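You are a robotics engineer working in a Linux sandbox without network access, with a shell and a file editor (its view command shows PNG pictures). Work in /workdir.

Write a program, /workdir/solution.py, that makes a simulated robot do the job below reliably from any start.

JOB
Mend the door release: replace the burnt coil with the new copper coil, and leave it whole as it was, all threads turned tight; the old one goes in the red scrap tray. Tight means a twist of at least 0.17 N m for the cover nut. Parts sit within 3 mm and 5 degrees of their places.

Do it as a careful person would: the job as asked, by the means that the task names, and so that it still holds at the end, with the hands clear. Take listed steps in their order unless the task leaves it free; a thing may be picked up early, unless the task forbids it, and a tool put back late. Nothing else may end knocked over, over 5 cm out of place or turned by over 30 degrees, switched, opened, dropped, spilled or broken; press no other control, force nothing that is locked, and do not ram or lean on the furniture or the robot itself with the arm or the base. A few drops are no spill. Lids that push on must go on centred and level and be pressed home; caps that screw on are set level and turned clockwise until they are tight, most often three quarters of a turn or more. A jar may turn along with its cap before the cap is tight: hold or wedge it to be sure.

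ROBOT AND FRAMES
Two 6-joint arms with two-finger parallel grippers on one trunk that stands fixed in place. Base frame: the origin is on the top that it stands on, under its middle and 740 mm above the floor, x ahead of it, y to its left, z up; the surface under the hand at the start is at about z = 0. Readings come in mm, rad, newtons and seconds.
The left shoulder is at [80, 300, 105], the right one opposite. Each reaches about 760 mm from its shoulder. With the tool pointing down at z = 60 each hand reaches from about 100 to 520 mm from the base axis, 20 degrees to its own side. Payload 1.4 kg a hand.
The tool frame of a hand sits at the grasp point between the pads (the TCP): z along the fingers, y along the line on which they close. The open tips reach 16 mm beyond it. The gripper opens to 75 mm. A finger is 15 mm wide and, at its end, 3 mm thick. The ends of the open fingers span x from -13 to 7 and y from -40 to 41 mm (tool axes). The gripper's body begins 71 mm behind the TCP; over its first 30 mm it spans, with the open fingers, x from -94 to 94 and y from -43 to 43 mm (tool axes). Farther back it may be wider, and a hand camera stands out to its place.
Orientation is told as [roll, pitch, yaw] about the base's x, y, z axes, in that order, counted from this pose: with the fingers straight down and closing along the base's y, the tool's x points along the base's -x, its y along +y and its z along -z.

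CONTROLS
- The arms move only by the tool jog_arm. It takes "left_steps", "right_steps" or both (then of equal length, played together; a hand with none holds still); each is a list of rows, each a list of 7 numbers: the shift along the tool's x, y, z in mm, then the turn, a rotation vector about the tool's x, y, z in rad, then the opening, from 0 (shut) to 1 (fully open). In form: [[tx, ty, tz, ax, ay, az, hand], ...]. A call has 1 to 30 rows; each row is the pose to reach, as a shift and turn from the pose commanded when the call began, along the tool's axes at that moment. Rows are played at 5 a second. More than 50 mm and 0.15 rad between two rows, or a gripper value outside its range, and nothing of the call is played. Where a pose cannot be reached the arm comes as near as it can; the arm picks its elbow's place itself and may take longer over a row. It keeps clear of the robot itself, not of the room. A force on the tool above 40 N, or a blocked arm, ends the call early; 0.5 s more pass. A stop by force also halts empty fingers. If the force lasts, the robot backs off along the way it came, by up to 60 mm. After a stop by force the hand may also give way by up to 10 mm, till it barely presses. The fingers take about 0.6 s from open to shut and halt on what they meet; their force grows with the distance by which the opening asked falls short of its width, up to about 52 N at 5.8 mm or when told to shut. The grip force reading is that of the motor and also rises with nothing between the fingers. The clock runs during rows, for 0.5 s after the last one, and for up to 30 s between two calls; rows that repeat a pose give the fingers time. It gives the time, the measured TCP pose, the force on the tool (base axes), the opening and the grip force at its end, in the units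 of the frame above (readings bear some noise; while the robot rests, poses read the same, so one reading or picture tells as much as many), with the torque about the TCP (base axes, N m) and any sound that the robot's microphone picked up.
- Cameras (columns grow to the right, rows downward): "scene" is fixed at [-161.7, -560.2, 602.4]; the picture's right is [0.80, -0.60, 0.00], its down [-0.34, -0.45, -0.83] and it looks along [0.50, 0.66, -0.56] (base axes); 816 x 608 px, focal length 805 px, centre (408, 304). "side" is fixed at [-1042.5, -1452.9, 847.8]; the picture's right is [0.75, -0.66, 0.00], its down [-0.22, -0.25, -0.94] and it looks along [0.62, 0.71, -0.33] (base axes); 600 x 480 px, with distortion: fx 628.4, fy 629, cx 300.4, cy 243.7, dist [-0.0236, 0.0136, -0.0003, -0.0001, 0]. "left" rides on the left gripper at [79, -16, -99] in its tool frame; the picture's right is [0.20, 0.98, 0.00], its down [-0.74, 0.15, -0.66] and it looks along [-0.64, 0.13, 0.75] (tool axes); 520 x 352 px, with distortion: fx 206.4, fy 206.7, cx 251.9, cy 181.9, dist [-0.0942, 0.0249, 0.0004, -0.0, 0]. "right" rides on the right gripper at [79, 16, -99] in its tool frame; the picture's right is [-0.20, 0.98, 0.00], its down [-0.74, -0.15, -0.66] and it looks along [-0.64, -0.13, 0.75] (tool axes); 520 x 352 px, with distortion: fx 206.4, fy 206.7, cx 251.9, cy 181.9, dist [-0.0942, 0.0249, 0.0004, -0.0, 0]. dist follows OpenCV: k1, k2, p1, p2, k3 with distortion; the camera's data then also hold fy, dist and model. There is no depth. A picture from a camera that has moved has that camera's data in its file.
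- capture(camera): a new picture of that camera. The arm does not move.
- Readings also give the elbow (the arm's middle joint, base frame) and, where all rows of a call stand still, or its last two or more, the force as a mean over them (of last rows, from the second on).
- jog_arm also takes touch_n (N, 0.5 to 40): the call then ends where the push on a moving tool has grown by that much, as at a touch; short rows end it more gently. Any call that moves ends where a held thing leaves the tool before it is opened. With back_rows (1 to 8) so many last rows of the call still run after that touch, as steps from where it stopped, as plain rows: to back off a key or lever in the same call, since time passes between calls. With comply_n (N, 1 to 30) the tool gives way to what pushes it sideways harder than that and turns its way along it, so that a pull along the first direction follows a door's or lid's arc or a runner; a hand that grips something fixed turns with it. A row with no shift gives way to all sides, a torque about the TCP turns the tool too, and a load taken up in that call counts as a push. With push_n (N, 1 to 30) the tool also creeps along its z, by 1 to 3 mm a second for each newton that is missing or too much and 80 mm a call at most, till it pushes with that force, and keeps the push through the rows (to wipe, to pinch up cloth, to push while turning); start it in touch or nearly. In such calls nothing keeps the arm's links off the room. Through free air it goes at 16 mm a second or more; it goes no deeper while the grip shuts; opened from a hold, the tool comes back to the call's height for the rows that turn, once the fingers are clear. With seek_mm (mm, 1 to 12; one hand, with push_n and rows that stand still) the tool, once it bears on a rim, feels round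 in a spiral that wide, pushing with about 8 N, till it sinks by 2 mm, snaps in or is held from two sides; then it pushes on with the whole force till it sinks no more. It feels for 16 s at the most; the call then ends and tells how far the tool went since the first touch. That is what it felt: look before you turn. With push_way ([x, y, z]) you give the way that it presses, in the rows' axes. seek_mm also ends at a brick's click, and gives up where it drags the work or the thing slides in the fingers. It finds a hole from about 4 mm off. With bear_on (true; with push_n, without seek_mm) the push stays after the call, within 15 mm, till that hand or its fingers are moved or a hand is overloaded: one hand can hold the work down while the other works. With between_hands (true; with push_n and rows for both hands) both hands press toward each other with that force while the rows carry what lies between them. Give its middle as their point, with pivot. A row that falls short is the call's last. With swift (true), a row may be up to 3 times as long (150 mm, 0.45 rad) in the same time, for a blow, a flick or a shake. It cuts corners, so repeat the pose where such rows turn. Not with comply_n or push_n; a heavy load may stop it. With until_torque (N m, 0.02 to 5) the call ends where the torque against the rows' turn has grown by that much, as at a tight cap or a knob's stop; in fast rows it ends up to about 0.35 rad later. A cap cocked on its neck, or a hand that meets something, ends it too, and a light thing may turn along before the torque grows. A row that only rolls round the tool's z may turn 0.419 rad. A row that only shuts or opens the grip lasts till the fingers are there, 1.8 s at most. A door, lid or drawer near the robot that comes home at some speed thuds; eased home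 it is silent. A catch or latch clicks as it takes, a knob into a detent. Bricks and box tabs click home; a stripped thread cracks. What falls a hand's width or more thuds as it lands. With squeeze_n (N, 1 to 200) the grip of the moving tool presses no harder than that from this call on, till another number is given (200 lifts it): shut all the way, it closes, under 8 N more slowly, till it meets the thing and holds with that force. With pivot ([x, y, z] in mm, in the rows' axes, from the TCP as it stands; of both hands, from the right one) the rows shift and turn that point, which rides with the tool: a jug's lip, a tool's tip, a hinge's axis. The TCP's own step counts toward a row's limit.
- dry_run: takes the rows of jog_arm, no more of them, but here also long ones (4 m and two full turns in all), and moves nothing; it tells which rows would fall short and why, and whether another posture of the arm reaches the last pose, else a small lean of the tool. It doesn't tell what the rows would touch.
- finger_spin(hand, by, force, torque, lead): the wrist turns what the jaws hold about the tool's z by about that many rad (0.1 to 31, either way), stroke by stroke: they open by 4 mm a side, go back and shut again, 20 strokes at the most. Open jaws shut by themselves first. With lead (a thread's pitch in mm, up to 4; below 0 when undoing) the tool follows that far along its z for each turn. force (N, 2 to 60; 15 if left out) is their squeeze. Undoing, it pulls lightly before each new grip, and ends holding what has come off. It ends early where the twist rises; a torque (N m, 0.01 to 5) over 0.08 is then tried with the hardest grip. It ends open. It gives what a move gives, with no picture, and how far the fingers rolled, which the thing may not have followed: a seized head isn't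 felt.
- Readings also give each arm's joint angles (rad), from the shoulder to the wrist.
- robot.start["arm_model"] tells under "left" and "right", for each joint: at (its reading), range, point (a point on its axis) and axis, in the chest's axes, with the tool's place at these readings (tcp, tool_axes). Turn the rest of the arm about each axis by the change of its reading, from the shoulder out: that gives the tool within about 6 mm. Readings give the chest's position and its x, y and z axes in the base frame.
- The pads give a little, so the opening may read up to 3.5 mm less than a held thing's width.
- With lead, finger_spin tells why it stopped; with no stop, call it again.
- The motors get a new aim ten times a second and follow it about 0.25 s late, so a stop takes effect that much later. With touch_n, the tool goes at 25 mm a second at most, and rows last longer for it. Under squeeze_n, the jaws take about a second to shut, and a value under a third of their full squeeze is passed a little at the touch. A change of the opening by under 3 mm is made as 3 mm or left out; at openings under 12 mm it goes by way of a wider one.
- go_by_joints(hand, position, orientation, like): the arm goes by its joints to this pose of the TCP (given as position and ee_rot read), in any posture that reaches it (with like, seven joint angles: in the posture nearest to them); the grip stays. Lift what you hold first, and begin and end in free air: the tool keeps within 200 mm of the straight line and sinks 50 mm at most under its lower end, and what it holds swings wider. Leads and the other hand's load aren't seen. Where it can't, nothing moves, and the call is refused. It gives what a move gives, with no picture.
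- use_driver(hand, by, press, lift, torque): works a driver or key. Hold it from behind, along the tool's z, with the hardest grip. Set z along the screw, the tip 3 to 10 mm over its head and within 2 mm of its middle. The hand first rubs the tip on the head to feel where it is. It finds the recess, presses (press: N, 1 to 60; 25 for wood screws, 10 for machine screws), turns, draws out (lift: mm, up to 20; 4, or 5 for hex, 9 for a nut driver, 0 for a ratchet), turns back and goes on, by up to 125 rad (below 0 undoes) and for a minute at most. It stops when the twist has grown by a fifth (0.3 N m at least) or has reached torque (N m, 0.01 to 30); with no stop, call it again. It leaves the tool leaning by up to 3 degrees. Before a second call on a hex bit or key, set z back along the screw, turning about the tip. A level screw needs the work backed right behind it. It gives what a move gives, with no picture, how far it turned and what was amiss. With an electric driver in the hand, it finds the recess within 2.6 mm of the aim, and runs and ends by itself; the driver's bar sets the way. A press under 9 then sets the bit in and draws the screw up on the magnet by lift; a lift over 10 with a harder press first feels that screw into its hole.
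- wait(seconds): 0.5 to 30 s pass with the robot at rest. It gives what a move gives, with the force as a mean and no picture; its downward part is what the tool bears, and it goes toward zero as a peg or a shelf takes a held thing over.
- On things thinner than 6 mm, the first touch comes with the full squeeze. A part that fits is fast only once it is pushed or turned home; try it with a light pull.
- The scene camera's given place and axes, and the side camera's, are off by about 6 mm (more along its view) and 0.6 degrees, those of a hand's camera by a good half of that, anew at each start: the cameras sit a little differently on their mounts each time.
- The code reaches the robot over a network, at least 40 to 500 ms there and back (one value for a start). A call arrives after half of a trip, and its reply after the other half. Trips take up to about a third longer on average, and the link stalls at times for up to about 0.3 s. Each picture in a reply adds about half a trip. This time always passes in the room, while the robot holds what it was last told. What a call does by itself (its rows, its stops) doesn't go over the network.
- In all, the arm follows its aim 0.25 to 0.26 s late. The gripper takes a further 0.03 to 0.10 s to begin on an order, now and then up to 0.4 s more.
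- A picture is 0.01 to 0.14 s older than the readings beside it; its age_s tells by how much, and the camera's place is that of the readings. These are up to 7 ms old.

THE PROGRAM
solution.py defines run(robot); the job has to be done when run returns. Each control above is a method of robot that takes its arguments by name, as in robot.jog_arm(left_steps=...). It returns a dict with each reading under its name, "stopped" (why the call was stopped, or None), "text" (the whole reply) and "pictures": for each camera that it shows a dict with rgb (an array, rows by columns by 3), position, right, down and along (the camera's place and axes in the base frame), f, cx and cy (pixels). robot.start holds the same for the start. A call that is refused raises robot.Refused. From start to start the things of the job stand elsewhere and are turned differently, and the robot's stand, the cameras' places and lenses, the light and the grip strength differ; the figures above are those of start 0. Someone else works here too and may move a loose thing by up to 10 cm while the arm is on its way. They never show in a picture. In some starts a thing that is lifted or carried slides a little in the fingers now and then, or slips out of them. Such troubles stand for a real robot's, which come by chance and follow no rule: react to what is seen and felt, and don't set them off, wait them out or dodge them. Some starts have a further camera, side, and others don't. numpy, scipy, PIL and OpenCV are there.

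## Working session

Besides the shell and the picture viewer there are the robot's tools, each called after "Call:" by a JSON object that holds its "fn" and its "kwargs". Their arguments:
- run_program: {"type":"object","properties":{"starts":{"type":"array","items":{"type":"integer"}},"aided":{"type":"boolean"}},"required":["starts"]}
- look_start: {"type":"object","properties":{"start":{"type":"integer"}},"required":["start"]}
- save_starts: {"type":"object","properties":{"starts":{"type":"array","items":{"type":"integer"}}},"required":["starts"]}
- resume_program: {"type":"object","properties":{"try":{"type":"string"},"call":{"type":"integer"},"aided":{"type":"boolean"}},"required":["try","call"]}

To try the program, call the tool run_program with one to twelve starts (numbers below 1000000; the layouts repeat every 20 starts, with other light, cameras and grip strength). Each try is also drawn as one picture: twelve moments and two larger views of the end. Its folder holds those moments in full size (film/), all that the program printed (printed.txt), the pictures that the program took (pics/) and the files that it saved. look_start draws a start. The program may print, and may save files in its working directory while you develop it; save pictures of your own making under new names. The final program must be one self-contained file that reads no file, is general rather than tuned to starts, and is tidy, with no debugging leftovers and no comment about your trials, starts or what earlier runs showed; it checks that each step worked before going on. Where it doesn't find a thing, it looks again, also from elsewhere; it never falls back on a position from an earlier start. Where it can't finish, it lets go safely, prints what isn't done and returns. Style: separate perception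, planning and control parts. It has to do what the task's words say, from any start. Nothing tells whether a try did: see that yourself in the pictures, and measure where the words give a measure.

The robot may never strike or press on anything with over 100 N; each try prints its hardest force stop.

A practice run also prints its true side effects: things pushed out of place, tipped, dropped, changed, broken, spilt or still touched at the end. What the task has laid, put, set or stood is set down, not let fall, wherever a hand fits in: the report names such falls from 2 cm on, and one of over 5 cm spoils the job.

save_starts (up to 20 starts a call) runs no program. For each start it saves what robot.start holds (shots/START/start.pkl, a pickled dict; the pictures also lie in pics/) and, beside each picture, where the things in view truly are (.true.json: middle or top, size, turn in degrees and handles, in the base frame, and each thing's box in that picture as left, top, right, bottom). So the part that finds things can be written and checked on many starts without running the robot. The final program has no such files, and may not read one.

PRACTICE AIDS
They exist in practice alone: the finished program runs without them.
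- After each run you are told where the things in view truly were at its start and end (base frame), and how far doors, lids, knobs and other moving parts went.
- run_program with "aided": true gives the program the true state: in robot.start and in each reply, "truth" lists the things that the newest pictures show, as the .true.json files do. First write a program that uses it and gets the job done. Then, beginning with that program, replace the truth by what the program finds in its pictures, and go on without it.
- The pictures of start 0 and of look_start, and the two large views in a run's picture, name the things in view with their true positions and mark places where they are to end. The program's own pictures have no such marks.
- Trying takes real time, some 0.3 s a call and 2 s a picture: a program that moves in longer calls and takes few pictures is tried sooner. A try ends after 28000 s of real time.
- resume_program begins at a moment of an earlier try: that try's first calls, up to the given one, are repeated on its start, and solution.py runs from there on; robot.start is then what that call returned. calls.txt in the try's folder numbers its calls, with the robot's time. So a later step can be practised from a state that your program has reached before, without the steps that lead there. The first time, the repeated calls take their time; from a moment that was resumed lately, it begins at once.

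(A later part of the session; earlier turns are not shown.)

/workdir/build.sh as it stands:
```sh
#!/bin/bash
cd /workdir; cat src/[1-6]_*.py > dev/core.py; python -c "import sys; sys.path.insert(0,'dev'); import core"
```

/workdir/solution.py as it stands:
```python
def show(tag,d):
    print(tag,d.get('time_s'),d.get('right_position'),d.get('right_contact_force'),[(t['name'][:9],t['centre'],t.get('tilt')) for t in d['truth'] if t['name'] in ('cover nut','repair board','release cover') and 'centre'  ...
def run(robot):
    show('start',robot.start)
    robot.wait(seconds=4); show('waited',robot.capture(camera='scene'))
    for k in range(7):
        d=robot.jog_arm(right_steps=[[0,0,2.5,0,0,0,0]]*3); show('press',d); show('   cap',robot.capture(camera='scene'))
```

Call:
{"fn": "resume_program", "kwargs": {"try": "032_start196", "call": 386, "aided": true}}

```text
start 196: the program ran to its end; ended at 1125 s after 16 calls; force stops 0; side effects: release cover is still touched; picture: runs/033_start196/film.png
truly, at the start (base frame, mm): copper coil middle [445.0, 121.0, 22.0], turned -168.0 degrees; release cover middle [335.0, 10.0, 41.0], turned -90.0 degrees; cover nut middle [335.0, 42.0, 70.0], turned -90.0 degrees; cover nut middle [335.0, -22.0, 70.0], turned -90.0 degrees; red scrap tray top [355.0, -265.0, 12.0], turned -90.0 degrees; red scrap tray middle [355.0, -265.0, 22.0], turned -90.0 degrees; yellow duster middle [617.0, -422.0, 21.0], its own corners [[702.0, -378.0, 1.0], [663.0, -466.0, 1.0], [667.0, -451.0, 3.0], [561.0, -332.0, 1.0]], 22% lying open; orange t-shirt middle [617.0, 433.0, 44.0], its own corners (two of the hem, then the upper outer ends) [[523.0, 425.0, 4.0], [627.0, 452.0, 2.0], [536.0, 304.0, 12.0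], [548.0, 492.0, 1.0]], the middle of its top edge [727.0, 401.0, 4.0], 12% lying open; release body middle [335.0, -20.0, 40.0], turned -90.0 degrees; repair board middle [355.0, 0.0, 8.0], turned -90.0 degrees; release leaflet middle [618.0, -12.0, 133.0], turned -94.0 degrees
truly, at the end (base frame, mm): copper coil middle [335.0, 11.0, 34.0], turned 90.0 degrees; release cover middle [334.0, 10.0, 41.0], turned -90.0 degrees; cover nut middle [338.0, 113.0, 16.0], turned 65.0 degrees; cover nut middle [255.0, -19.0, 16.0], turned 96.0 degrees; burnt coil middle [334.0, -236.0, 26.0], turned 108.0 degrees; red scrap tray top [357.0, -252.0, 12.0], turned -91.0 degrees; repair board middle [355.0, 0.0, 8.0], turned -90.0 degrees; release body middle [335.0, -20.0, 40.0], turned -90.0 degrees; red scrap tray middle [357.0, -252.0, 22.0], turned -91.0 degrees; release leaflet middle [618.0, -12.0, 133.0], turned -94.0 degrees; orange t-shirt middle [617.0, 433.0, 44.0], its own corners (two of the hem, then the upper outer ends) [[523.0, 425.0, 4.0], [627.0, 452.0, 2.0], [536.0, 304.0, 12.0], [548.0, 492.0, 1.0]], the middle of its top edge [727.0, 401.0, 4.0], 12% lying open
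.0], 0)]
   cap None None None [('release c', [335.0, 10.0, 43.0], 1), ('cover nut', [338.0, 113.0, 16.0], 0), ('cover nut', [255.0, -19.0, 16.0], 0), ('repair bo', [355.0, 0.0, 8.0], 0)]
press 1114.7 [332.2, 14.9, 51.3] [1.8, 2.0, 3.7] [('release c', [334.0, 10.0, 42.0], 1), ('cover nut', [338.0, 113.0, 16.0], 0), ('cover nut', [255.0, -19.0, 16.0], 0), ('repair bo', [355.0, 0.0, 8.0], 0)]
   cap None None None [('release c', [334.0, 10.0, 42.0], 1), ('cover nut', [338.0, 113.0, 16.0], 0), ('cover nut', [255.0, -19.0, 16.0], 0), ('repair bo', [355.0, 0.0, 8.0], 0)]
press 1116.7 [332.0, 15.1, 51.1] [0.1, 0.7, 4.4] [('release c', [334.0, 10.0, 42.0], 1), ('cover nut', [338.0, 113.0, 16.0], 0), ('cover nut', [255.0, -19.0, 16.0], 0), ('repair bo', [355.0, 0.0, 8.0], 0)]
   cap None None None [('release c', [334.0, 10.0, 42.0], 1), ('cover nut', [338.0, 113.0, 16.0], 0), ('cover nut', [255.0, -19.0, 16.0], 0), ('repair bo', [355.0, 0.0, 8.0], 0)]
press 1118.6 [332.0, 14.9, 50.4] [4.1, 5.7, 7.3] [('release c', [334.0, 10.0, 41.0], 0), ('cover nut', [338.0, 113.0, 16.0], 0), ('cover nut', [255.0, -19.0, 16.0], 0), ('repair bo', [355.0, 0.0, 8.0], 0)]
   cap None None None [('release c', [334.0, 10.0, 41.0], 0), ('cover nut', [338.0, 113.0, 16.0], 0), ('cover nut', [255.0, -19.0, 16.0], 0), ('repair bo', [355.0, 0.0, 8.0], 0)]
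press 1120.5 [332.0, 14.9, 50.3] [6.1, 9.1, 9.3] [('release c', [334.0, 10.0, 41.0], 0), ('cover nut', [338.0, 113.0, 16.0], 0), ('cover nut', [255.0, -19.0, 16.0], 0), ('repair bo', [355.0, 0.0, 8.0], 0)]
   cap None None None [('release c', [334.0, 10.0, 41.0], 0), ('cover nut', [338.0, 113.0, 16.0], 0), ('cover nut', [255.0, -19.0, 16.0], 0), ('repair bo', [355.0, 0.0, 8.0], 0)]
press 1122.4 [332.0, 14.8, 50.1] [5.5, 7.3, 10.9] [('release c', [334.0, 10.0, 41.0], 0), ('cover nut', [338.0, 113.0, 16.0], 0), ('cover nut', [255.0, -19.0, 16.0], 0), ('repair bo', [355.0, 0.0, 8.0], 0)]
   cap None None None [('release c', [334.0, 10.0, 41.0], 0), ('cover nut', [338.0, 113.0, 16.0], 0), ('cover nut', [255.0, -19.0, 16.0], 0), ('repair bo', [355.0, 0.0, 8.0], 0)]
press 1124.3 [332.1, 14.7, 49.9] [5.4, 9.1, 10.6] [('release c', [334.0, 10.0, 41.0], 0), ('cover nut', [338.0, 113.0, 16.0], 0), ('cover nut', [255.0, -19.0, 16.0], 0), ('repair bo', [355.0, 0.0, 8.0], 0)]
   cap None None None [('release c', [334.0, 10.0, 41.0], 0), ('cover nut', [338.0, 113.0, 16.0], 0), ('cover nut', [255.0, -19.0, 16.0], 0), ('repair bo', [355.0, 0.0, 8.0], 0)]
```

```bash
cd /workdir && ./build.sh; cp dev/core.py solution.py; wc -l solution.py; awk 'length>104' solution.py | wc -l; python3 -c "import ast,sys; ast.parse(open('solution.py').read()); print('ok')"; ls; diff dev/core032.py dev/core.py
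```

```text
2067 solution.py
0
ok
build.sh
dev
pics
runs
shots
solution.py
src
start0
835c835,836
<         self.rank = self.evidence - 0.1 * abs(self.evidence) * (not flat)
---
>         oddness = 0.1 * (not flat) + 0.05 * (tilt(self.pose) > 0.1)
>         self.rank = self.evidence - oddness * abs(self.evidence)
1455a1457,1464
>     def anchor(self):
>         """Commands the pose where the arm is, as a stop or a row that falls short shifts its aim."""
>         self.command, self.adrift = self.reading, False
>         try:
>             self._read(self.robot.go_by_joints(hand=self.side, **self.posture))
>         except self.robot.Refused:
>             self.adrift = True
> 
1534c1543
<             self._anchor()
---
>             self.anchor()
1567c1576
<             self._anchor()
---
>             self.anchor()
1574,1581d1582
<     def _anchor(self):
<         """Commands the pose where the arm is, as its aim is not known once a call is cut short."""
<         self.command, self.adrift = self.reading, False
<         try:
<             self._read(self.robot.go_by_joints(hand=self.side, **self.posture))
<         except self.robot.Refused:
<             self.adrift = True
< 
1624c1625
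<     def persist(self, step, subject, attempts=10):
---
>     def persist(self, step, subject, attempts=20):
1703c1704
<                 if tilt(part.pose) < 0.01:
---
>                 if tilt(part.pose) < 0.01 and part.pose[2, 3] < BOARD_TOP + 1:
1782a1784
>         arm.anchor()
```

```bash
cd /workdir && sed -n 1400,1615p solution.py
```

```text
    spots = spots[np.linalg.norm(spots - around[:2], axis=1) < reach]
    on_board = ((spots > (BOARD_X[0], BOARD_Y[0])) & (spots < (BOARD_X[1], BOARD_Y[1]))).all(1)
    return np.c_[spots, np.where(on_board, BOARD_TOP, 0.0)]


# ------------------------------------------------------------------------------------------------
# Control
# ------------------------------------------------------------------------------------------------

class Arm:
    """One arm: it follows poses on the bench, leading each joint by what its friction holds back."""

    FRICTION = np.array([[6, 22, 18, 19, 17, 15], [-7, -28, -21, -23, -19, -17]]) / 1000
    SPREAD = np.array([0.01, 0.02, 0.02, 0.018, 0.018, 0.035])
    SLACK = 0.4
    LEAST_TRAVEL = np.array([0.012, 0.02, 0.02, 0.02, 0.02, 0.02])

    def __init__(self, robot, side):
        start = robot.start
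        self.robot, self.side = robot, side
        self.chain = Chain(start['arm_model'][side], np.array(start['chest position']))
        self._read(start)
        self.command, self.jaws = self.reading, self.opening
        self.lead, self.local_lead, self.approached = self.FRICTION.copy(), None, np.inf
        shot = start['pictures'][side]
        camera = pose(shot['position'],
                      nearest_rotation(np.transpose([shot['right'], shot['down'], shot['along']])))
        self.eye = Eye(self.chain, inverse(self.reading) @ camera, self.q)
        self.held, self.grasp, self.resting, self.adrift = None, 0.0, False, False

    @property
    def pose(self):
        return self.eye.hand(self.q)

    @property
    def has_dropped(self):
        return self.held is not None and self.jaws == 0 and self.opening < self.grasp - 3

    @property
    def shoulder(self):
        return transform(inverse(self.eye.bench), self.chain.points[0])

    def azimuth(self, frame):
        offset = frame[:3, 3] - self.shoulder
        return np.arctan2(offset[1], offset[0])

    def solve(self, frame, q=None):
        return self.chain.solve(self.eye.bench @ frame, q, self.eye.offset + self.eye.play)

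    def backed(self, frame, distance):
        """A pose drawn back upward; empty fingers keep to their planes, to pass what is between."""
        way = UP if self.held else UP - frame[2, 1] * frame[:3, 1]
        return level(*distance * way / np.linalg.norm(way)) @ frame

    def capture(self):
        return Picture(self.robot.capture(camera=self.side)['pictures'][self.side])

    def anchor(self):
        """Commands the pose where the arm is, as a stop or a row that falls short shifts its aim."""
        self.command, self.adrift = self.reading, False
        try:
            self._read(self.robot.go_by_joints(hand=self.side, **self.posture))
        except self.robot.Refused:
            self.adrift = True

    def follow(self, frames, jaws=None):
        """Moves through hand poses in free air and rests at the last."""
        self._track(self._joint_path(frames), self.lead, 0.2, jaws)

    def line(self, goal):
        self.follow(between(self, self.pose, goal, 10)[1:])

    def work(self, frames, **options):
        """Moves through hand poses while in contact. Returns whether a torque stopped it."""
        return self._track(self._joint_path(frames), self.lead, 0.0, **options)

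    def approach(self, goal, point):
        """Comes down to `goal` with every joint moving; repeated there, it gets more exact.

        `point` is the point of the hand frame that is to be exact if the hand has to lean.
        """
        end = self.solve(goal, self.q)
        miss = transform(goal, point) - transform(self.eye.hand(end), point)
        goal = level(*miss) @ goal
        end = self.solve(goal, end)
        start = self.backed(goal, 15)
        back = self.solve(start, end) - end
        jacobian = self.chain.forward(end)[1]
        offsetting = np.array([1, 0, 0, 0, -np.sign(jacobian[:3, 0] @ jacobian[:3, 4]), 1])
        back = np.sign(back + 0.008 * offsetting) * np.maximum(np.abs(back), self.LEAST_TRAVEL)
        back = np.clip(end + back, *self.chain.limits(self.eye.offset)) - end
        if np.abs(end - self.approached).max() > 0.15:
            self.local_lead = self.lead.copy()
        self.approached = end
        path = self._joint_path(between(self, self.pose, start, 10)[1:-1])
        self._track(path + [end + back * share for share in (1, 1, 0.7, 0.4, 0.15, 0)],
                    self.local_lead, 0.5)

    def press(self, depth):
        """Goes on straight down from an approach, with the joints' lead as it stands."""
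        lead = self.chain.solve(self.command, self.q, slack=self.SLACK) - self.q
        lead = np.clip(lead, self.FRICTION[1] - self.SPREAD, self.FRICTION[0] + self.SPREAD)
        path = self._joint_path(between(self, self.pose, raised(self.pose, -depth), 3)[1:])
        self._play([q + lead for q in path + [path[-1]] * 2], self.jaws)

    def rub(self, centre, radius):
        """Spirals out from a pose and back to it, so that a part that bears on a rim finds its way."""
        radii = np.r_[np.linspace(0.3, 1, 12), np.ones(12), 0.5, 0] * radius
        self.work([level(r * np.cos(0.7 * k), r * np.sin(0.7 * k)) @ centre
                   for k, r in enumerate(radii)])

    def set_jaws(self, opening, squeeze=None):
        """Lets the arm stop pressing, then moves the fingers."""
        options = {} if squeeze is None else {'squeeze_n': squeeze}
        self._play([self.q] * 4, [self.jaws] + [opening] * 3, **options)

    def let_go(self):
        self.held = None
        self.set_jaws(min(self.opening + JAW_ROOM, 75))

    def _joint_path(self, frames):
        path = [self.q]
        for frame in frames:
            path.append(self.solve(frame, path[-1]))
        return path[1:]

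    def _track(self, path, lead, gain, jaws=None, **options):
        """Follows joint readings with a `lead` for each way, which it corrects by the final miss."""
        last, run, commands = self.q.copy(), np.zeros(6), []
        for q in path:
            change = np.where(np.abs(q - last) > 0.002, q - last, 0)
            last, run = last + change, np.where(change * run < 0, 0, run) + change
            commands.append(q + np.select([run > 0, run < 0], lead))
        stopped = self._play(commands + [commands[-1]] * 2, self.jaws if jaws is None else jaws,
                             **options)
        miss = np.clip(path[-1] - self.q, -0.02, 0.02)
        lead += gain * miss * np.array([run > 0.009, run < -0.009])
        np.clip(lead, self.FRICTION - self.SPREAD, self.FRICTION + self.SPREAD, out=lead)
        return stopped

    def _play(self, commands, jaws, **options):
        """Sends joint aims as rows. Returns whether a torque stopped them."""
        if self.adrift:
            self.anchor()
        steps, last = [], self.chain.solve(self.command, self.q, slack=self.SLACK)
        for q, opening in zip(commands, np.broadcast_to(jaws, len(commands))):
            steps += [(frame, opening) for frame in self._rows(last, q)]
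            last = q
        while steps:
            rows = []
            for frame, opening in steps[:30]:
                motion = untwist(inverse(self.command) @ frame)
                if np.linalg.norm(motion[3:]) > 2.6:
                    break
                rows.append([*(motion * np.tile(TOOL_SIGNS, 2)).tolist(), float(opening) / 75])
            reply = self.robot.jog_arm(**{self.side + '_steps': rows}, **options)
            (self.command, self.jaws), steps = steps[len(rows) - 1], steps[len(rows):]
            self._read(reply)
            if self._interrupted(reply):
                return True
        return False

    def _rows(self, start, end):
        """Hand poses that lead the joints evenly from `start` to `end`, each within a row's limits."""
        for count in itertools.count(1):
            frames = [self.chain.forward(q)[0] for q in np.linspace(start, end, count + 1)]
            motions = [untwist(inverse(a) @ b) for a, b in zip(frames, frames[1:])]
            if (np.linalg.norm(np.reshape(motions, (-1, 2, 3)), axis=2) < (45, 0.147)).all():
                return frames[1:]

    def _interrupted(self, reply):
        stopped, fell_short = reply['stopped'] or '', 'out of reach' in reply['text']
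        if 'torque grew' in stopped:
            self.command = self.reading
            return True
        if stopped or fell_short:
            self.anchor()
        if self.has_dropped:
            raise Setback(f'the {self.held.name} slipped out of the {self.side} hand')
        if stopped or fell_short:
            raise Setback(stopped or f'the {self.side} arm fell short of a pose')
        return False

    def _read(self, reply):
        position, angles, joints = (reply[f'{self.side}_{name}']
                                    for name in ('position', 'ee_rot', 'joint angles'))
        self.posture = {'position': position, 'orientation': angles, 'like': joints}
        roll, pitch, yaw = (rotation(turn) for turn in np.diag(angles))
        self.reading = pose(position, yaw @ pitch @ roll)
        self.opening = reply[self.side + '_grip_width']
        self.q = self.chain.solve(self.reading, np.array(joints)[self.chain.joints], slack=self.SLACK)


# ------------------------------------------------------------------------------------------------
# The job
# ------------------------------------------------------------------------------------------------

TIGHT_TORQUE = 0.23
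HOVER = 8.0


class Job:
    """The steps of the repair. Each checks its result and can be taken up again after a setback."""

    def __init__(self, robot):
        self.robot, self.world = robot, World()
        self.arms = [Arm(robot, side) for side in ('left', 'right')]
        self.active = None
        self.turns = {nut: 0.0 for nut in self.world.nuts}

    def steps(self):
        world = self.world
        scrap = ('put the burnt coil in the scrap tray', self.scrap, world.burnt)
        return [*((f'find the release from the {arm.side}', self.survey, arm) for arm in self.arms),
                ('find the scrap tray', self.find_afresh, world.tray),
                ('find the new coil', self.find, world.coil),
```

```bash
cd /workdir && sed -n 1615,2067p solution.py
```

```text
                ('find the new coil', self.find, world.coil),
                *(('take a cover nut off', self.remove_nut, nut) for nut in world.nuts),
                *((f'take the {part.name} off', self.set_aside, part)
                  for part in (world.cover, world.bar)),
                scrap,
                *((f'fit the {part.name}', self.install, part)
                  for part in (world.coil, world.bar, world.cover)),
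                *(('screw a cover nut on tight', self.fasten_nut, nut) for nut in world.nuts),
                ('see that the burnt coil is still in the tray', *scrap[1:])]

    def persist(self, step, subject, attempts=20):
        for attempt in range(attempts):
            try:
                if attempt:
                    self.recover()
                    self.tidy()
                return step(subject)
            except Setback as setback:
                print(f'Trying again: {setback}.')
        raise Unfinished('it went wrong too often')

    def recover(self):
        """Writes off a part that has left the hand, and lifts the hand clear."""
        arm = self.active
        if arm.has_dropped:
            arm.held.lose(arm.pose @ arm.held.pose)
            arm.held = None
        if not arm.held and arm.jaws == 0:
            arm.let_go()
        self.travel(arm, arm.pose)

    def tidy(self):
        """Empties the hands, finds all that has gone astray and clears the release of it."""
        arm, lost = self.active, self.active.eye.misses > 1
        if lost:
            self.survey(arm)
        for part in self.world.held():
            self.park(part)
            part.lose(part.pose)
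        if lost:
            self.survey(next(other for other in self.arms if other is not arm))
        for part in reversed(self.world.parts):
            if part.pose is not None:
                self.find(part)
        for part in self.world.parts:
            if in_the_way(part):
                self.set_aside(part)

    # Moving and looking

    def use(self, arm):
        for other in self.arms:
            if other is not arm and not other.resting:
                self.rest(other)
        self.active, arm.resting = arm, False

    def rest(self, arm):
        self.active = arm
        self.travel(arm, self.own_side(arm, 270, 330, 150), 75)
        arm.resting = True

    @staticmethod
    def own_side(arm, x, y, z):
        """A level pose given in the robot's frame, with y toward the arm's own side."""
        return inverse(arm.eye.bench) @ level(x, y if arm.side == 'left' else -y, z)

    def travel(self, arm, goal, jaws=None):
        jaws = arm.jaws if jaws is None or arm.held else jaws
        if arm.eye.bench_found:
            route = plan_route(self.world, arm, goal, max(jaws, arm.opening))
        else:
            route = between(arm, arm.pose, goal, 22)[1:]
        arm.follow(route, jaws)

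    def look(self, arm, *wanted):
        """Takes a picture and updates the hand and the things in it. Returns it with their fits.

        A loose part that has moved, or a `wanted` one that is not to be seen, is a setback.
        """
        picture = arm.capture()
        layers = arm.eye.observe(picture, arm.q, arm.opening, self.world)
        if layers is None:
            raise Setback(f'the {arm.side} hand does not make out the bench')
        for part in self.world.standing():
            layer, before = layers[part], part.centre
            least = GOOD_FIT if part in wanted else POOR_FIT * (layer.sought > 20)
            if part.place == 'loose' and layer.found < least * (layer.sought - 5):
                if part in wanted:
                    part.refute()
                if tilt(part.pose) < 0.01 and part.pose[2, 3] < BOARD_TOP + 1:
                    self.spot(arm, picture, part, before, 150)
                if part.place == 'unknown' or np.linalg.norm(part.centre - before) > 6:
                    raise Setback(f'the {part.name} is not where it was')
        return picture, layers

    def look_from(self, arm, frame, *wanted):
        self.use(arm)
        self.travel(arm, frame, 75)
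        return self.look(arm, *wanted)[0]

    def survey(self, arm):
        self.use(arm)
        earlier = copy.copy(arm.eye)
        arm.eye.forget_bench()
        for x, y in ((265, 30), (230, 90), (290, -20)):
            self.travel(arm, self.own_side(arm, x, y, 165), 75)
            picture = arm.capture()
            if ((arm.held or arm.eye.calibrate(picture, arm.opening))
                    and arm.eye.find_bench(picture, arm.q, arm.opening, self.world)):
                break
        else:
            arm.eye = earlier
            raise Unfinished('the release is not to be seen')
        for part in (self.world.tray, self.world.coil):
            if part.place == 'unknown':
                self.spot(arm, picture, part, np.zeros(2), np.inf)
        nearer = arm.shoulder[:2] * max(0, 1 - 380 / np.linalg.norm(arm.shoulder[:2]))
        for yaw in (-0.9, 0.9):
            self.look_from(arm, level(*nearer, 125, arm.azimuth(np.eye(4)) + yaw))

    def view(self, arm, picture, part):
        return arm.eye.view(picture, arm.q, arm.opening, self.world, part)

    def spot(self, arm, picture, part, around, reach):
        """Searches one picture for a part that stands on its foot."""
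        sighting = locate_upright(self.view(arm, picture, part), part, search_places(around, reach))
        if sighting and sighting.sure:
            part.lay(part.same_way_round(sighting.pose), doubt=3)

    def find(self, part):
        """Looks from one place after another for a part whose whereabouts are unknown."""
        if part.place != 'unknown':
            return
        for spot in plan_lookouts(part):
            arm, frame = plan_view(self.arms, (*spot, 135))
            picture = self.look_from(arm, frame)
            if part.pose is None or part is self.world.tray:
                self.spot(arm, picture, part, spot, np.inf)
            else:
                self.seek_fallen(arm, self.view(arm, picture, part), part, spot)
            if part.place != 'unknown':
                return
        raise Unfinished(f'the {part.name} is nowhere to be seen')

    def find_afresh(self, part):
        """Finds a part from right above, as a sighting from afar may show too little of it."""
        part.lose(part.pose)
        self.find(part)

    def seek_fallen(self, arm, far, part, spot):
        """Searches a view for a part that may lie in any way, and looks again from either side."""
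        terrain, last = Terrain(self.world, arm, part), part.pose
        sighting = locate([far], part, search_places(spot, 150), terrain, [last])
        if not sighting or sighting.quality < POOR_FIT or sighting.evidence < 10:
            return
        part.lay(sighting.pose, sighting.flat, doubt=4)
        views, centre, yaw = [far], part.centre, heading(arm.pose)
        try:
            for side in (-1, 1):
                arm, closer = plan_view(self.arms, centre + 50 * UP, (yaw + side, yaw + 1.6 * side))
                views.insert(0, self.view(arm, self.look_from(arm, closer), part))
        finally:
            part.lose(last)
        sighting = locate(views, part, search_places(centre, 45), terrain, [sighting.pose])
        if sighting.sure:
            part.lay(part.same_way_round(sighting.pose), sighting.flat)

    def settle(self, arm, part, goal, points, tolerance):
        """Approaches `goal()` till the pictures show the hand's `points` where they belong."""
        arm.anchor()
        for attempt in range(8):
            arm.approach(goal(), points().mean(0))
            self.look(arm, part)
            miss = transform(arm.pose, points()) - transform(goal(), points())
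            if (np.linalg.norm(miss[:, :2], axis=1).max() < tolerance + 0.22 * attempt
                    and abs(miss[:, 2].mean()) < 2.2 + 0.2 * attempt):
                return
            if attempt and miss[:, 2].mean() > 8:
                break
        raise Setback(f'the {arm.side} hand does not settle at the {part.name}')

    # Taking and placing

    def pick(self, part, arm, grip, opening):
        has_room = crowding(self.world, arm, part, part.pose @ grip, opening) < HEMMED_IN
        if part.place == 'loose' and part.drags + 3 * has_room <= len(part.failed_grips):
            self.drag(part)
            raise Setback(f'the {part.name} had to be drawn clear')
        self.use(arm)
        try:
            self.travel(arm, part.pose @ grip, opening)
        except Setback:
            part.failed_grips.append((arm, part.pose @ grip))
            raise
        self.look(arm, part)
        pads = np.array([[-20.0, 0, 0], [20.0, 0, 0]])
        part.failed_grips.append((arm, part.pose @ grip))
        self.settle(arm, part, lambda: part.pose @ grip, lambda: pads, 2.0)
        self.shut(arm, part)
        part.forget_failures()
        self.take_over(arm, part, inverse(arm.pose) @ part.pose)
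        self.travel(arm, arm.pose)
        self.look(arm)

    def drag(self, part):
        """Presses the shut fingertips on a part and draws it to where they have more room."""
        arm, hand, way = plan_drag(self.world, self.arms, part)
        part.drags += 1
        self.use(arm)
        self.travel(arm, hand, 0)
        self.settle(arm, part, lambda: raised(hand, 4), lambda: np.zeros((1, 3)), 2.0)
        arm.press(10)
        part.lose(level(*DRAG * way) @ part.pose)
        arm.work([level(*way * run - 6 * UP) @ hand for run in spaced(0, DRAG + 4, 4)])
        arm.line(raised(arm.pose, 15))

    @staticmethod
    def shut(arm, part):
        arm.set_jaws(0, part.squeeze)
        arm.grasp = arm.opening
        if not -4 < arm.opening - part.width(inverse(part.pose) @ arm.pose) < 3:
            if part.place == 'loose':
                part.refute()
            raise Setback(f'the jaws do not have the {part.name} squarely')

    @staticmethod
    def take_over(arm, part, frame):
        """Notes a part as held at about `frame`; the jaws have centred and squared it."""
        frame = part.squared(frame)
        part.believe('held', frame, in_axes(frame, variance(1.5, 0.4, 0.8, 0.012, 0.02, 0.012)),
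                     in_axes(frame, variance(0.3, 0.05, 0.2, 0.002, 0.005, 0.002)), arm)
        arm.held = part

    def fetch(self, part, targets, arms=None):
        """Gets a part into a hand that can take it to one of `targets()`, setting it down on the way
        to right it or to change hands if need be. Returns that arm and the best target."""
        arms = arms or self.arms
        for _ in range(9):
            self.find(part)
            cost, *choice = plan_pick(self.world, arms, part, targets())
            if cost > MOST_STRAIN:
                _, *choice = plan_pick(self.world, self.arms, part)
            self.pick(part, *choice)
            arm = part.holder
            cost, target = min(((grip_strain(self.world, arm, part, target, inverse(part.pose)), target)
                                for target in targets()), key=lambda option: option[0])
            if arm in arms and cost < MOST_STRAIN and well_held(part):
                return arm, target
            handing_over = well_held(part) and cost >= MOST_STRAIN
            self.park(part, [other for other in arms if other is not arm or not handing_over])
        raise Unfinished(f'neither hand can take the {part.name} to its place')

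    def park(self, part, takers=()):
        arm = part.holder
        target = plan_parking(self.world, arm, part, takers)
        self.travel(arm, target @ inverse(part.pose))
        self.look(arm)
        arm.line(raised(target, HOVER) @ inverse(part.pose))
        self.put_down(arm, part, target)

    def put_down(self, arm, part, target):
        """Lowers a part that hovers over `target` till it touches, lets go and sees where it is.

        If the target is tilted, the part tips over on to its next face."""
        arm.press(HOVER + 5)
        self.look(arm)
        frame, flat = arm.pose @ part.pose, tilt(target) < 0.1
        part.lay(part.resting(frame, target[2, 3]) if flat else frame, flat)
        arm.let_go()
        self.travel(arm, arm.pose)
        if flat:
            self.look(arm, part)
        else:
            part.lose(part.pose)
            self.find(part)

    def insert(self, arm, part, target):
        """Brings the held part over its seat and pushes till it has passed the studs' ends or the
        pocket's rim, feeling about if it does not."""
        reach = min(part.extent[0] / 2, STUD_Y) * (not part.is_round)
        keys = np.array([[-reach, 0, 0], [reach, 0, 0]]) + [0, 0, 38.0 * (part is self.world.cover)]
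        self.travel(arm, raised(target, part.hover) @ inverse(part.pose))
        self.look(arm)
        for radius in (2.2, 3.0, 3.0, 4.0):
            if not well_held(part):
                raise Setback(f'the {part.name} has slid in the fingers')
            self.settle(arm, part, lambda: raised(target, part.hover) @ inverse(part.pose),
                        lambda: transform(part.pose, keys), 0.9)
            arm.press(self.height(arm, part) - part.catch + 7)
            self.look(arm)
            if self.height(arm, part) > part.catch - 2:
                arm.rub(raised(target, part.catch - 5) @ inverse(part.pose), radius)
                self.look(arm)
            if self.height(arm, part) < part.catch - 2:
                return
        raise Setback(f'the {part.name} does not go in')

    @staticmethod
    def height(arm, part):
        """How far above its seat the held part is."""
        return (arm.pose @ part.pose)[2, 3] - part.seat[2, 3]

    # Steps

    def set_aside(self, part):
        if part.place == 'mounted' or in_the_way(part):
            self.pick(part, *plan_pick(self.world, self.arms, part)[1:])
            self.park(part)

    def scrap(self, part):
        tray = self.world.tray
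        if self.world.in_tray(part):
            self.look_from(*plan_view(self.arms, tray.centre + [0, 0, 60]), tray, part)
        else:
            arm, target = self.fetch(part, lambda: [tray.pose @ level(z=TRAY_FLOOR, yaw=yaw)
                                                    for yaw in np.arange(4) * np.pi / 2])
            inside = inverse(tray.pose) @ target
            self.travel(arm, target @ inverse(part.pose))
            self.look(arm, tray)
            self.settle(arm, tray, lambda: raised(tray.pose @ inside, HOVER) @ inverse(part.pose),
                        lambda: part.centre[None], 4.0)
            self.put_down(arm, part, tray.pose @ inside)
        if not self.world.in_tray(part):
            raise Setback('the burnt coil is not in the tray')

    def install(self, part):
        arm, target = self.fetch(part, lambda: [part.seat @ level(yaw=turn) for turn in part.turns])
        self.insert(arm, part, target)
        for extra in (5, 10, 16):
            arm.press(self.height(arm, part) + extra)
            self.look(arm)
            if self.height(arm, part) < 2:
                break
        least = SURE_FIT if self.height(arm, part) < 3 else 0.7
        part.mount()
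        arm.let_go()
        self.travel(arm, arm.pose)
        if self.look(arm)[1][part].quality < least:
            part.lose(part.pose)
            raise Setback(f'the {part.name} is not down on its seat')

    # Nuts

    def grip_nut(self, arm, nut, yaw):
        """Turns the open hand back round a nut on its stud, centres it there and shuts it."""
        def goal():
            return level(*nut.pose[:3, 3] + [0, 0, nut.grip], yaw)

        if np.linalg.norm(arm.pose[:3, 3] - goal()[:3, 3]) > 10:
            self.travel(arm, goal(), nut.extent[1] + JAW_ROOM)
        else:
            arm.line(goal())
        self.look(arm)
        if (np.abs(arm.pose[:3, 3] - goal()[:3, 3]) > 2.5).any():
            self.settle(arm, nut, goal, lambda: np.zeros((1, 3)), 2.5)
        self.shut(arm, nut)

    def turn_nut(self, arm, nut, angle, step=0.12, sink=0.0, **options):
        """Turns the gripped nut, anticlockwise if positive. Returns whether a torque stopped it."""
        start, count = arm.pose, int(abs(angle) / step) + 1
        stopped = arm.work([level(*nut.pose[:2, 3], start[2, 3] - sink + PITCH * turn / (2 * np.pi),
                                  heading(start) + turn)
                            for turn in np.linspace(0, angle, count + 1)[1:]], **options)
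        turned = (angle + wrap(heading(arm.pose) - heading(start) - angle)) / (2 * np.pi)
        self.turns[nut] += turned
        nut.pose = raised(nut.pose, PITCH * turned)
        return stopped

    @staticmethod
    def comes_away(arm):
        """Pulls lightly on the gripped nut. Returns whether it is off its thread."""
        start = arm.pose
        arm.work([raised(start, 4.5), raised(start, 9)])
        return arm.pose[2, 3] - start[2, 3] > 5

    def remove_nut(self, nut):
        if nut.place != 'mounted':
            return
        arm, low, high = plan_turning(self.arms, nut)
        self.use(arm)
        while self.turns[nut] < 14:
            self.grip_nut(arm, nut, low)
            in_hand = level(z=(inverse(arm.pose) @ nut.pose)[2, 3])
            self.turn_nut(arm, nut, high - low)
            if self.turns[nut] > 4 and self.comes_away(arm):
                self.take_over(arm, nut, in_hand)
                self.park(nut)
                return
            arm.let_go()
        raise Unfinished('a cover nut does not come off')

    def start_nut(self, arm, nut, low):
        """Sets a nut on its stud and turns it till its thread holds."""
        arm, target = self.fetch(nut, lambda: [nut.seat @ level(yaw=turn) for turn in nut.turns], [arm])
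        self.insert(arm, nut, target)
        in_hand, before = nut.pose, self.turns[nut]
        nut.mount(self.height(arm, nut))
        arm.held = None
        self.turn_nut(arm, nut, -((heading(arm.pose) - low) % (2 * np.pi)), sink=4)
        if self.comes_away(arm):
            self.turns[nut] = before
            self.take_over(arm, nut, in_hand)
            raise Setback('the nut has not caught its thread')
        arm.let_go()

    def fasten_nut(self, nut):
        arm, low, high = plan_turning(self.arms, nut)
        if nut.place != 'mounted':
            self.start_nut(arm, nut, low)
        self.use(arm)
        stops = 0
        while stops < 2:
            if self.turns[nut] < -4:
                raise Unfinished('a cover nut does not get tight')
            free_run = 2 * np.pi * (self.turns[nut] - 0.8)
            span = min(high - low, max(free_run, 1.3))
            self.grip_nut(arm, nut, high)
            stopped = self.turn_nut(arm, nut, -span, 0.12 if free_run > 1.3 else 0.05,
                                    until_torque=TIGHT_TORQUE)
            arm.let_go()
            stops = stops + 1 if stopped else 0
        self.travel(arm, arm.pose)
        self.look(arm)
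        if nut.pose[2, 3] > nut.seat[2, 3] + 3 and self.turns[nut] > 2:
            self.remove_nut(nut)
            raise Setback('a cover nut has jammed above the cover')

    def withdraw(self):
        """Sets down what a hand still holds and takes both hands away."""
        for arm in self.arms:
            for _ in range(3):
                try:
                    if not arm.resting:
                        self.active = arm
                        self.recover()
                        if arm.held:
                            self.park(arm.held)
                        self.rest(arm)
                except (Setback, Unfinished, self.robot.Refused) as trouble:
                    print(f'While withdrawing: {trouble}.')


def run(robot):
    job = Job(robot)
    steps = job.steps()
    for number, (name, step, subject) in enumerate(steps):
        try:
            job.persist(step, subject)
        except (Unfinished, robot.Refused) as trouble:
            print(f'Stopped: {trouble}. Not done: ' + '; '.join(left[0] for left in steps[number:]))
            break
        print(f'Done: {name}.')
    job.withdraw()
```

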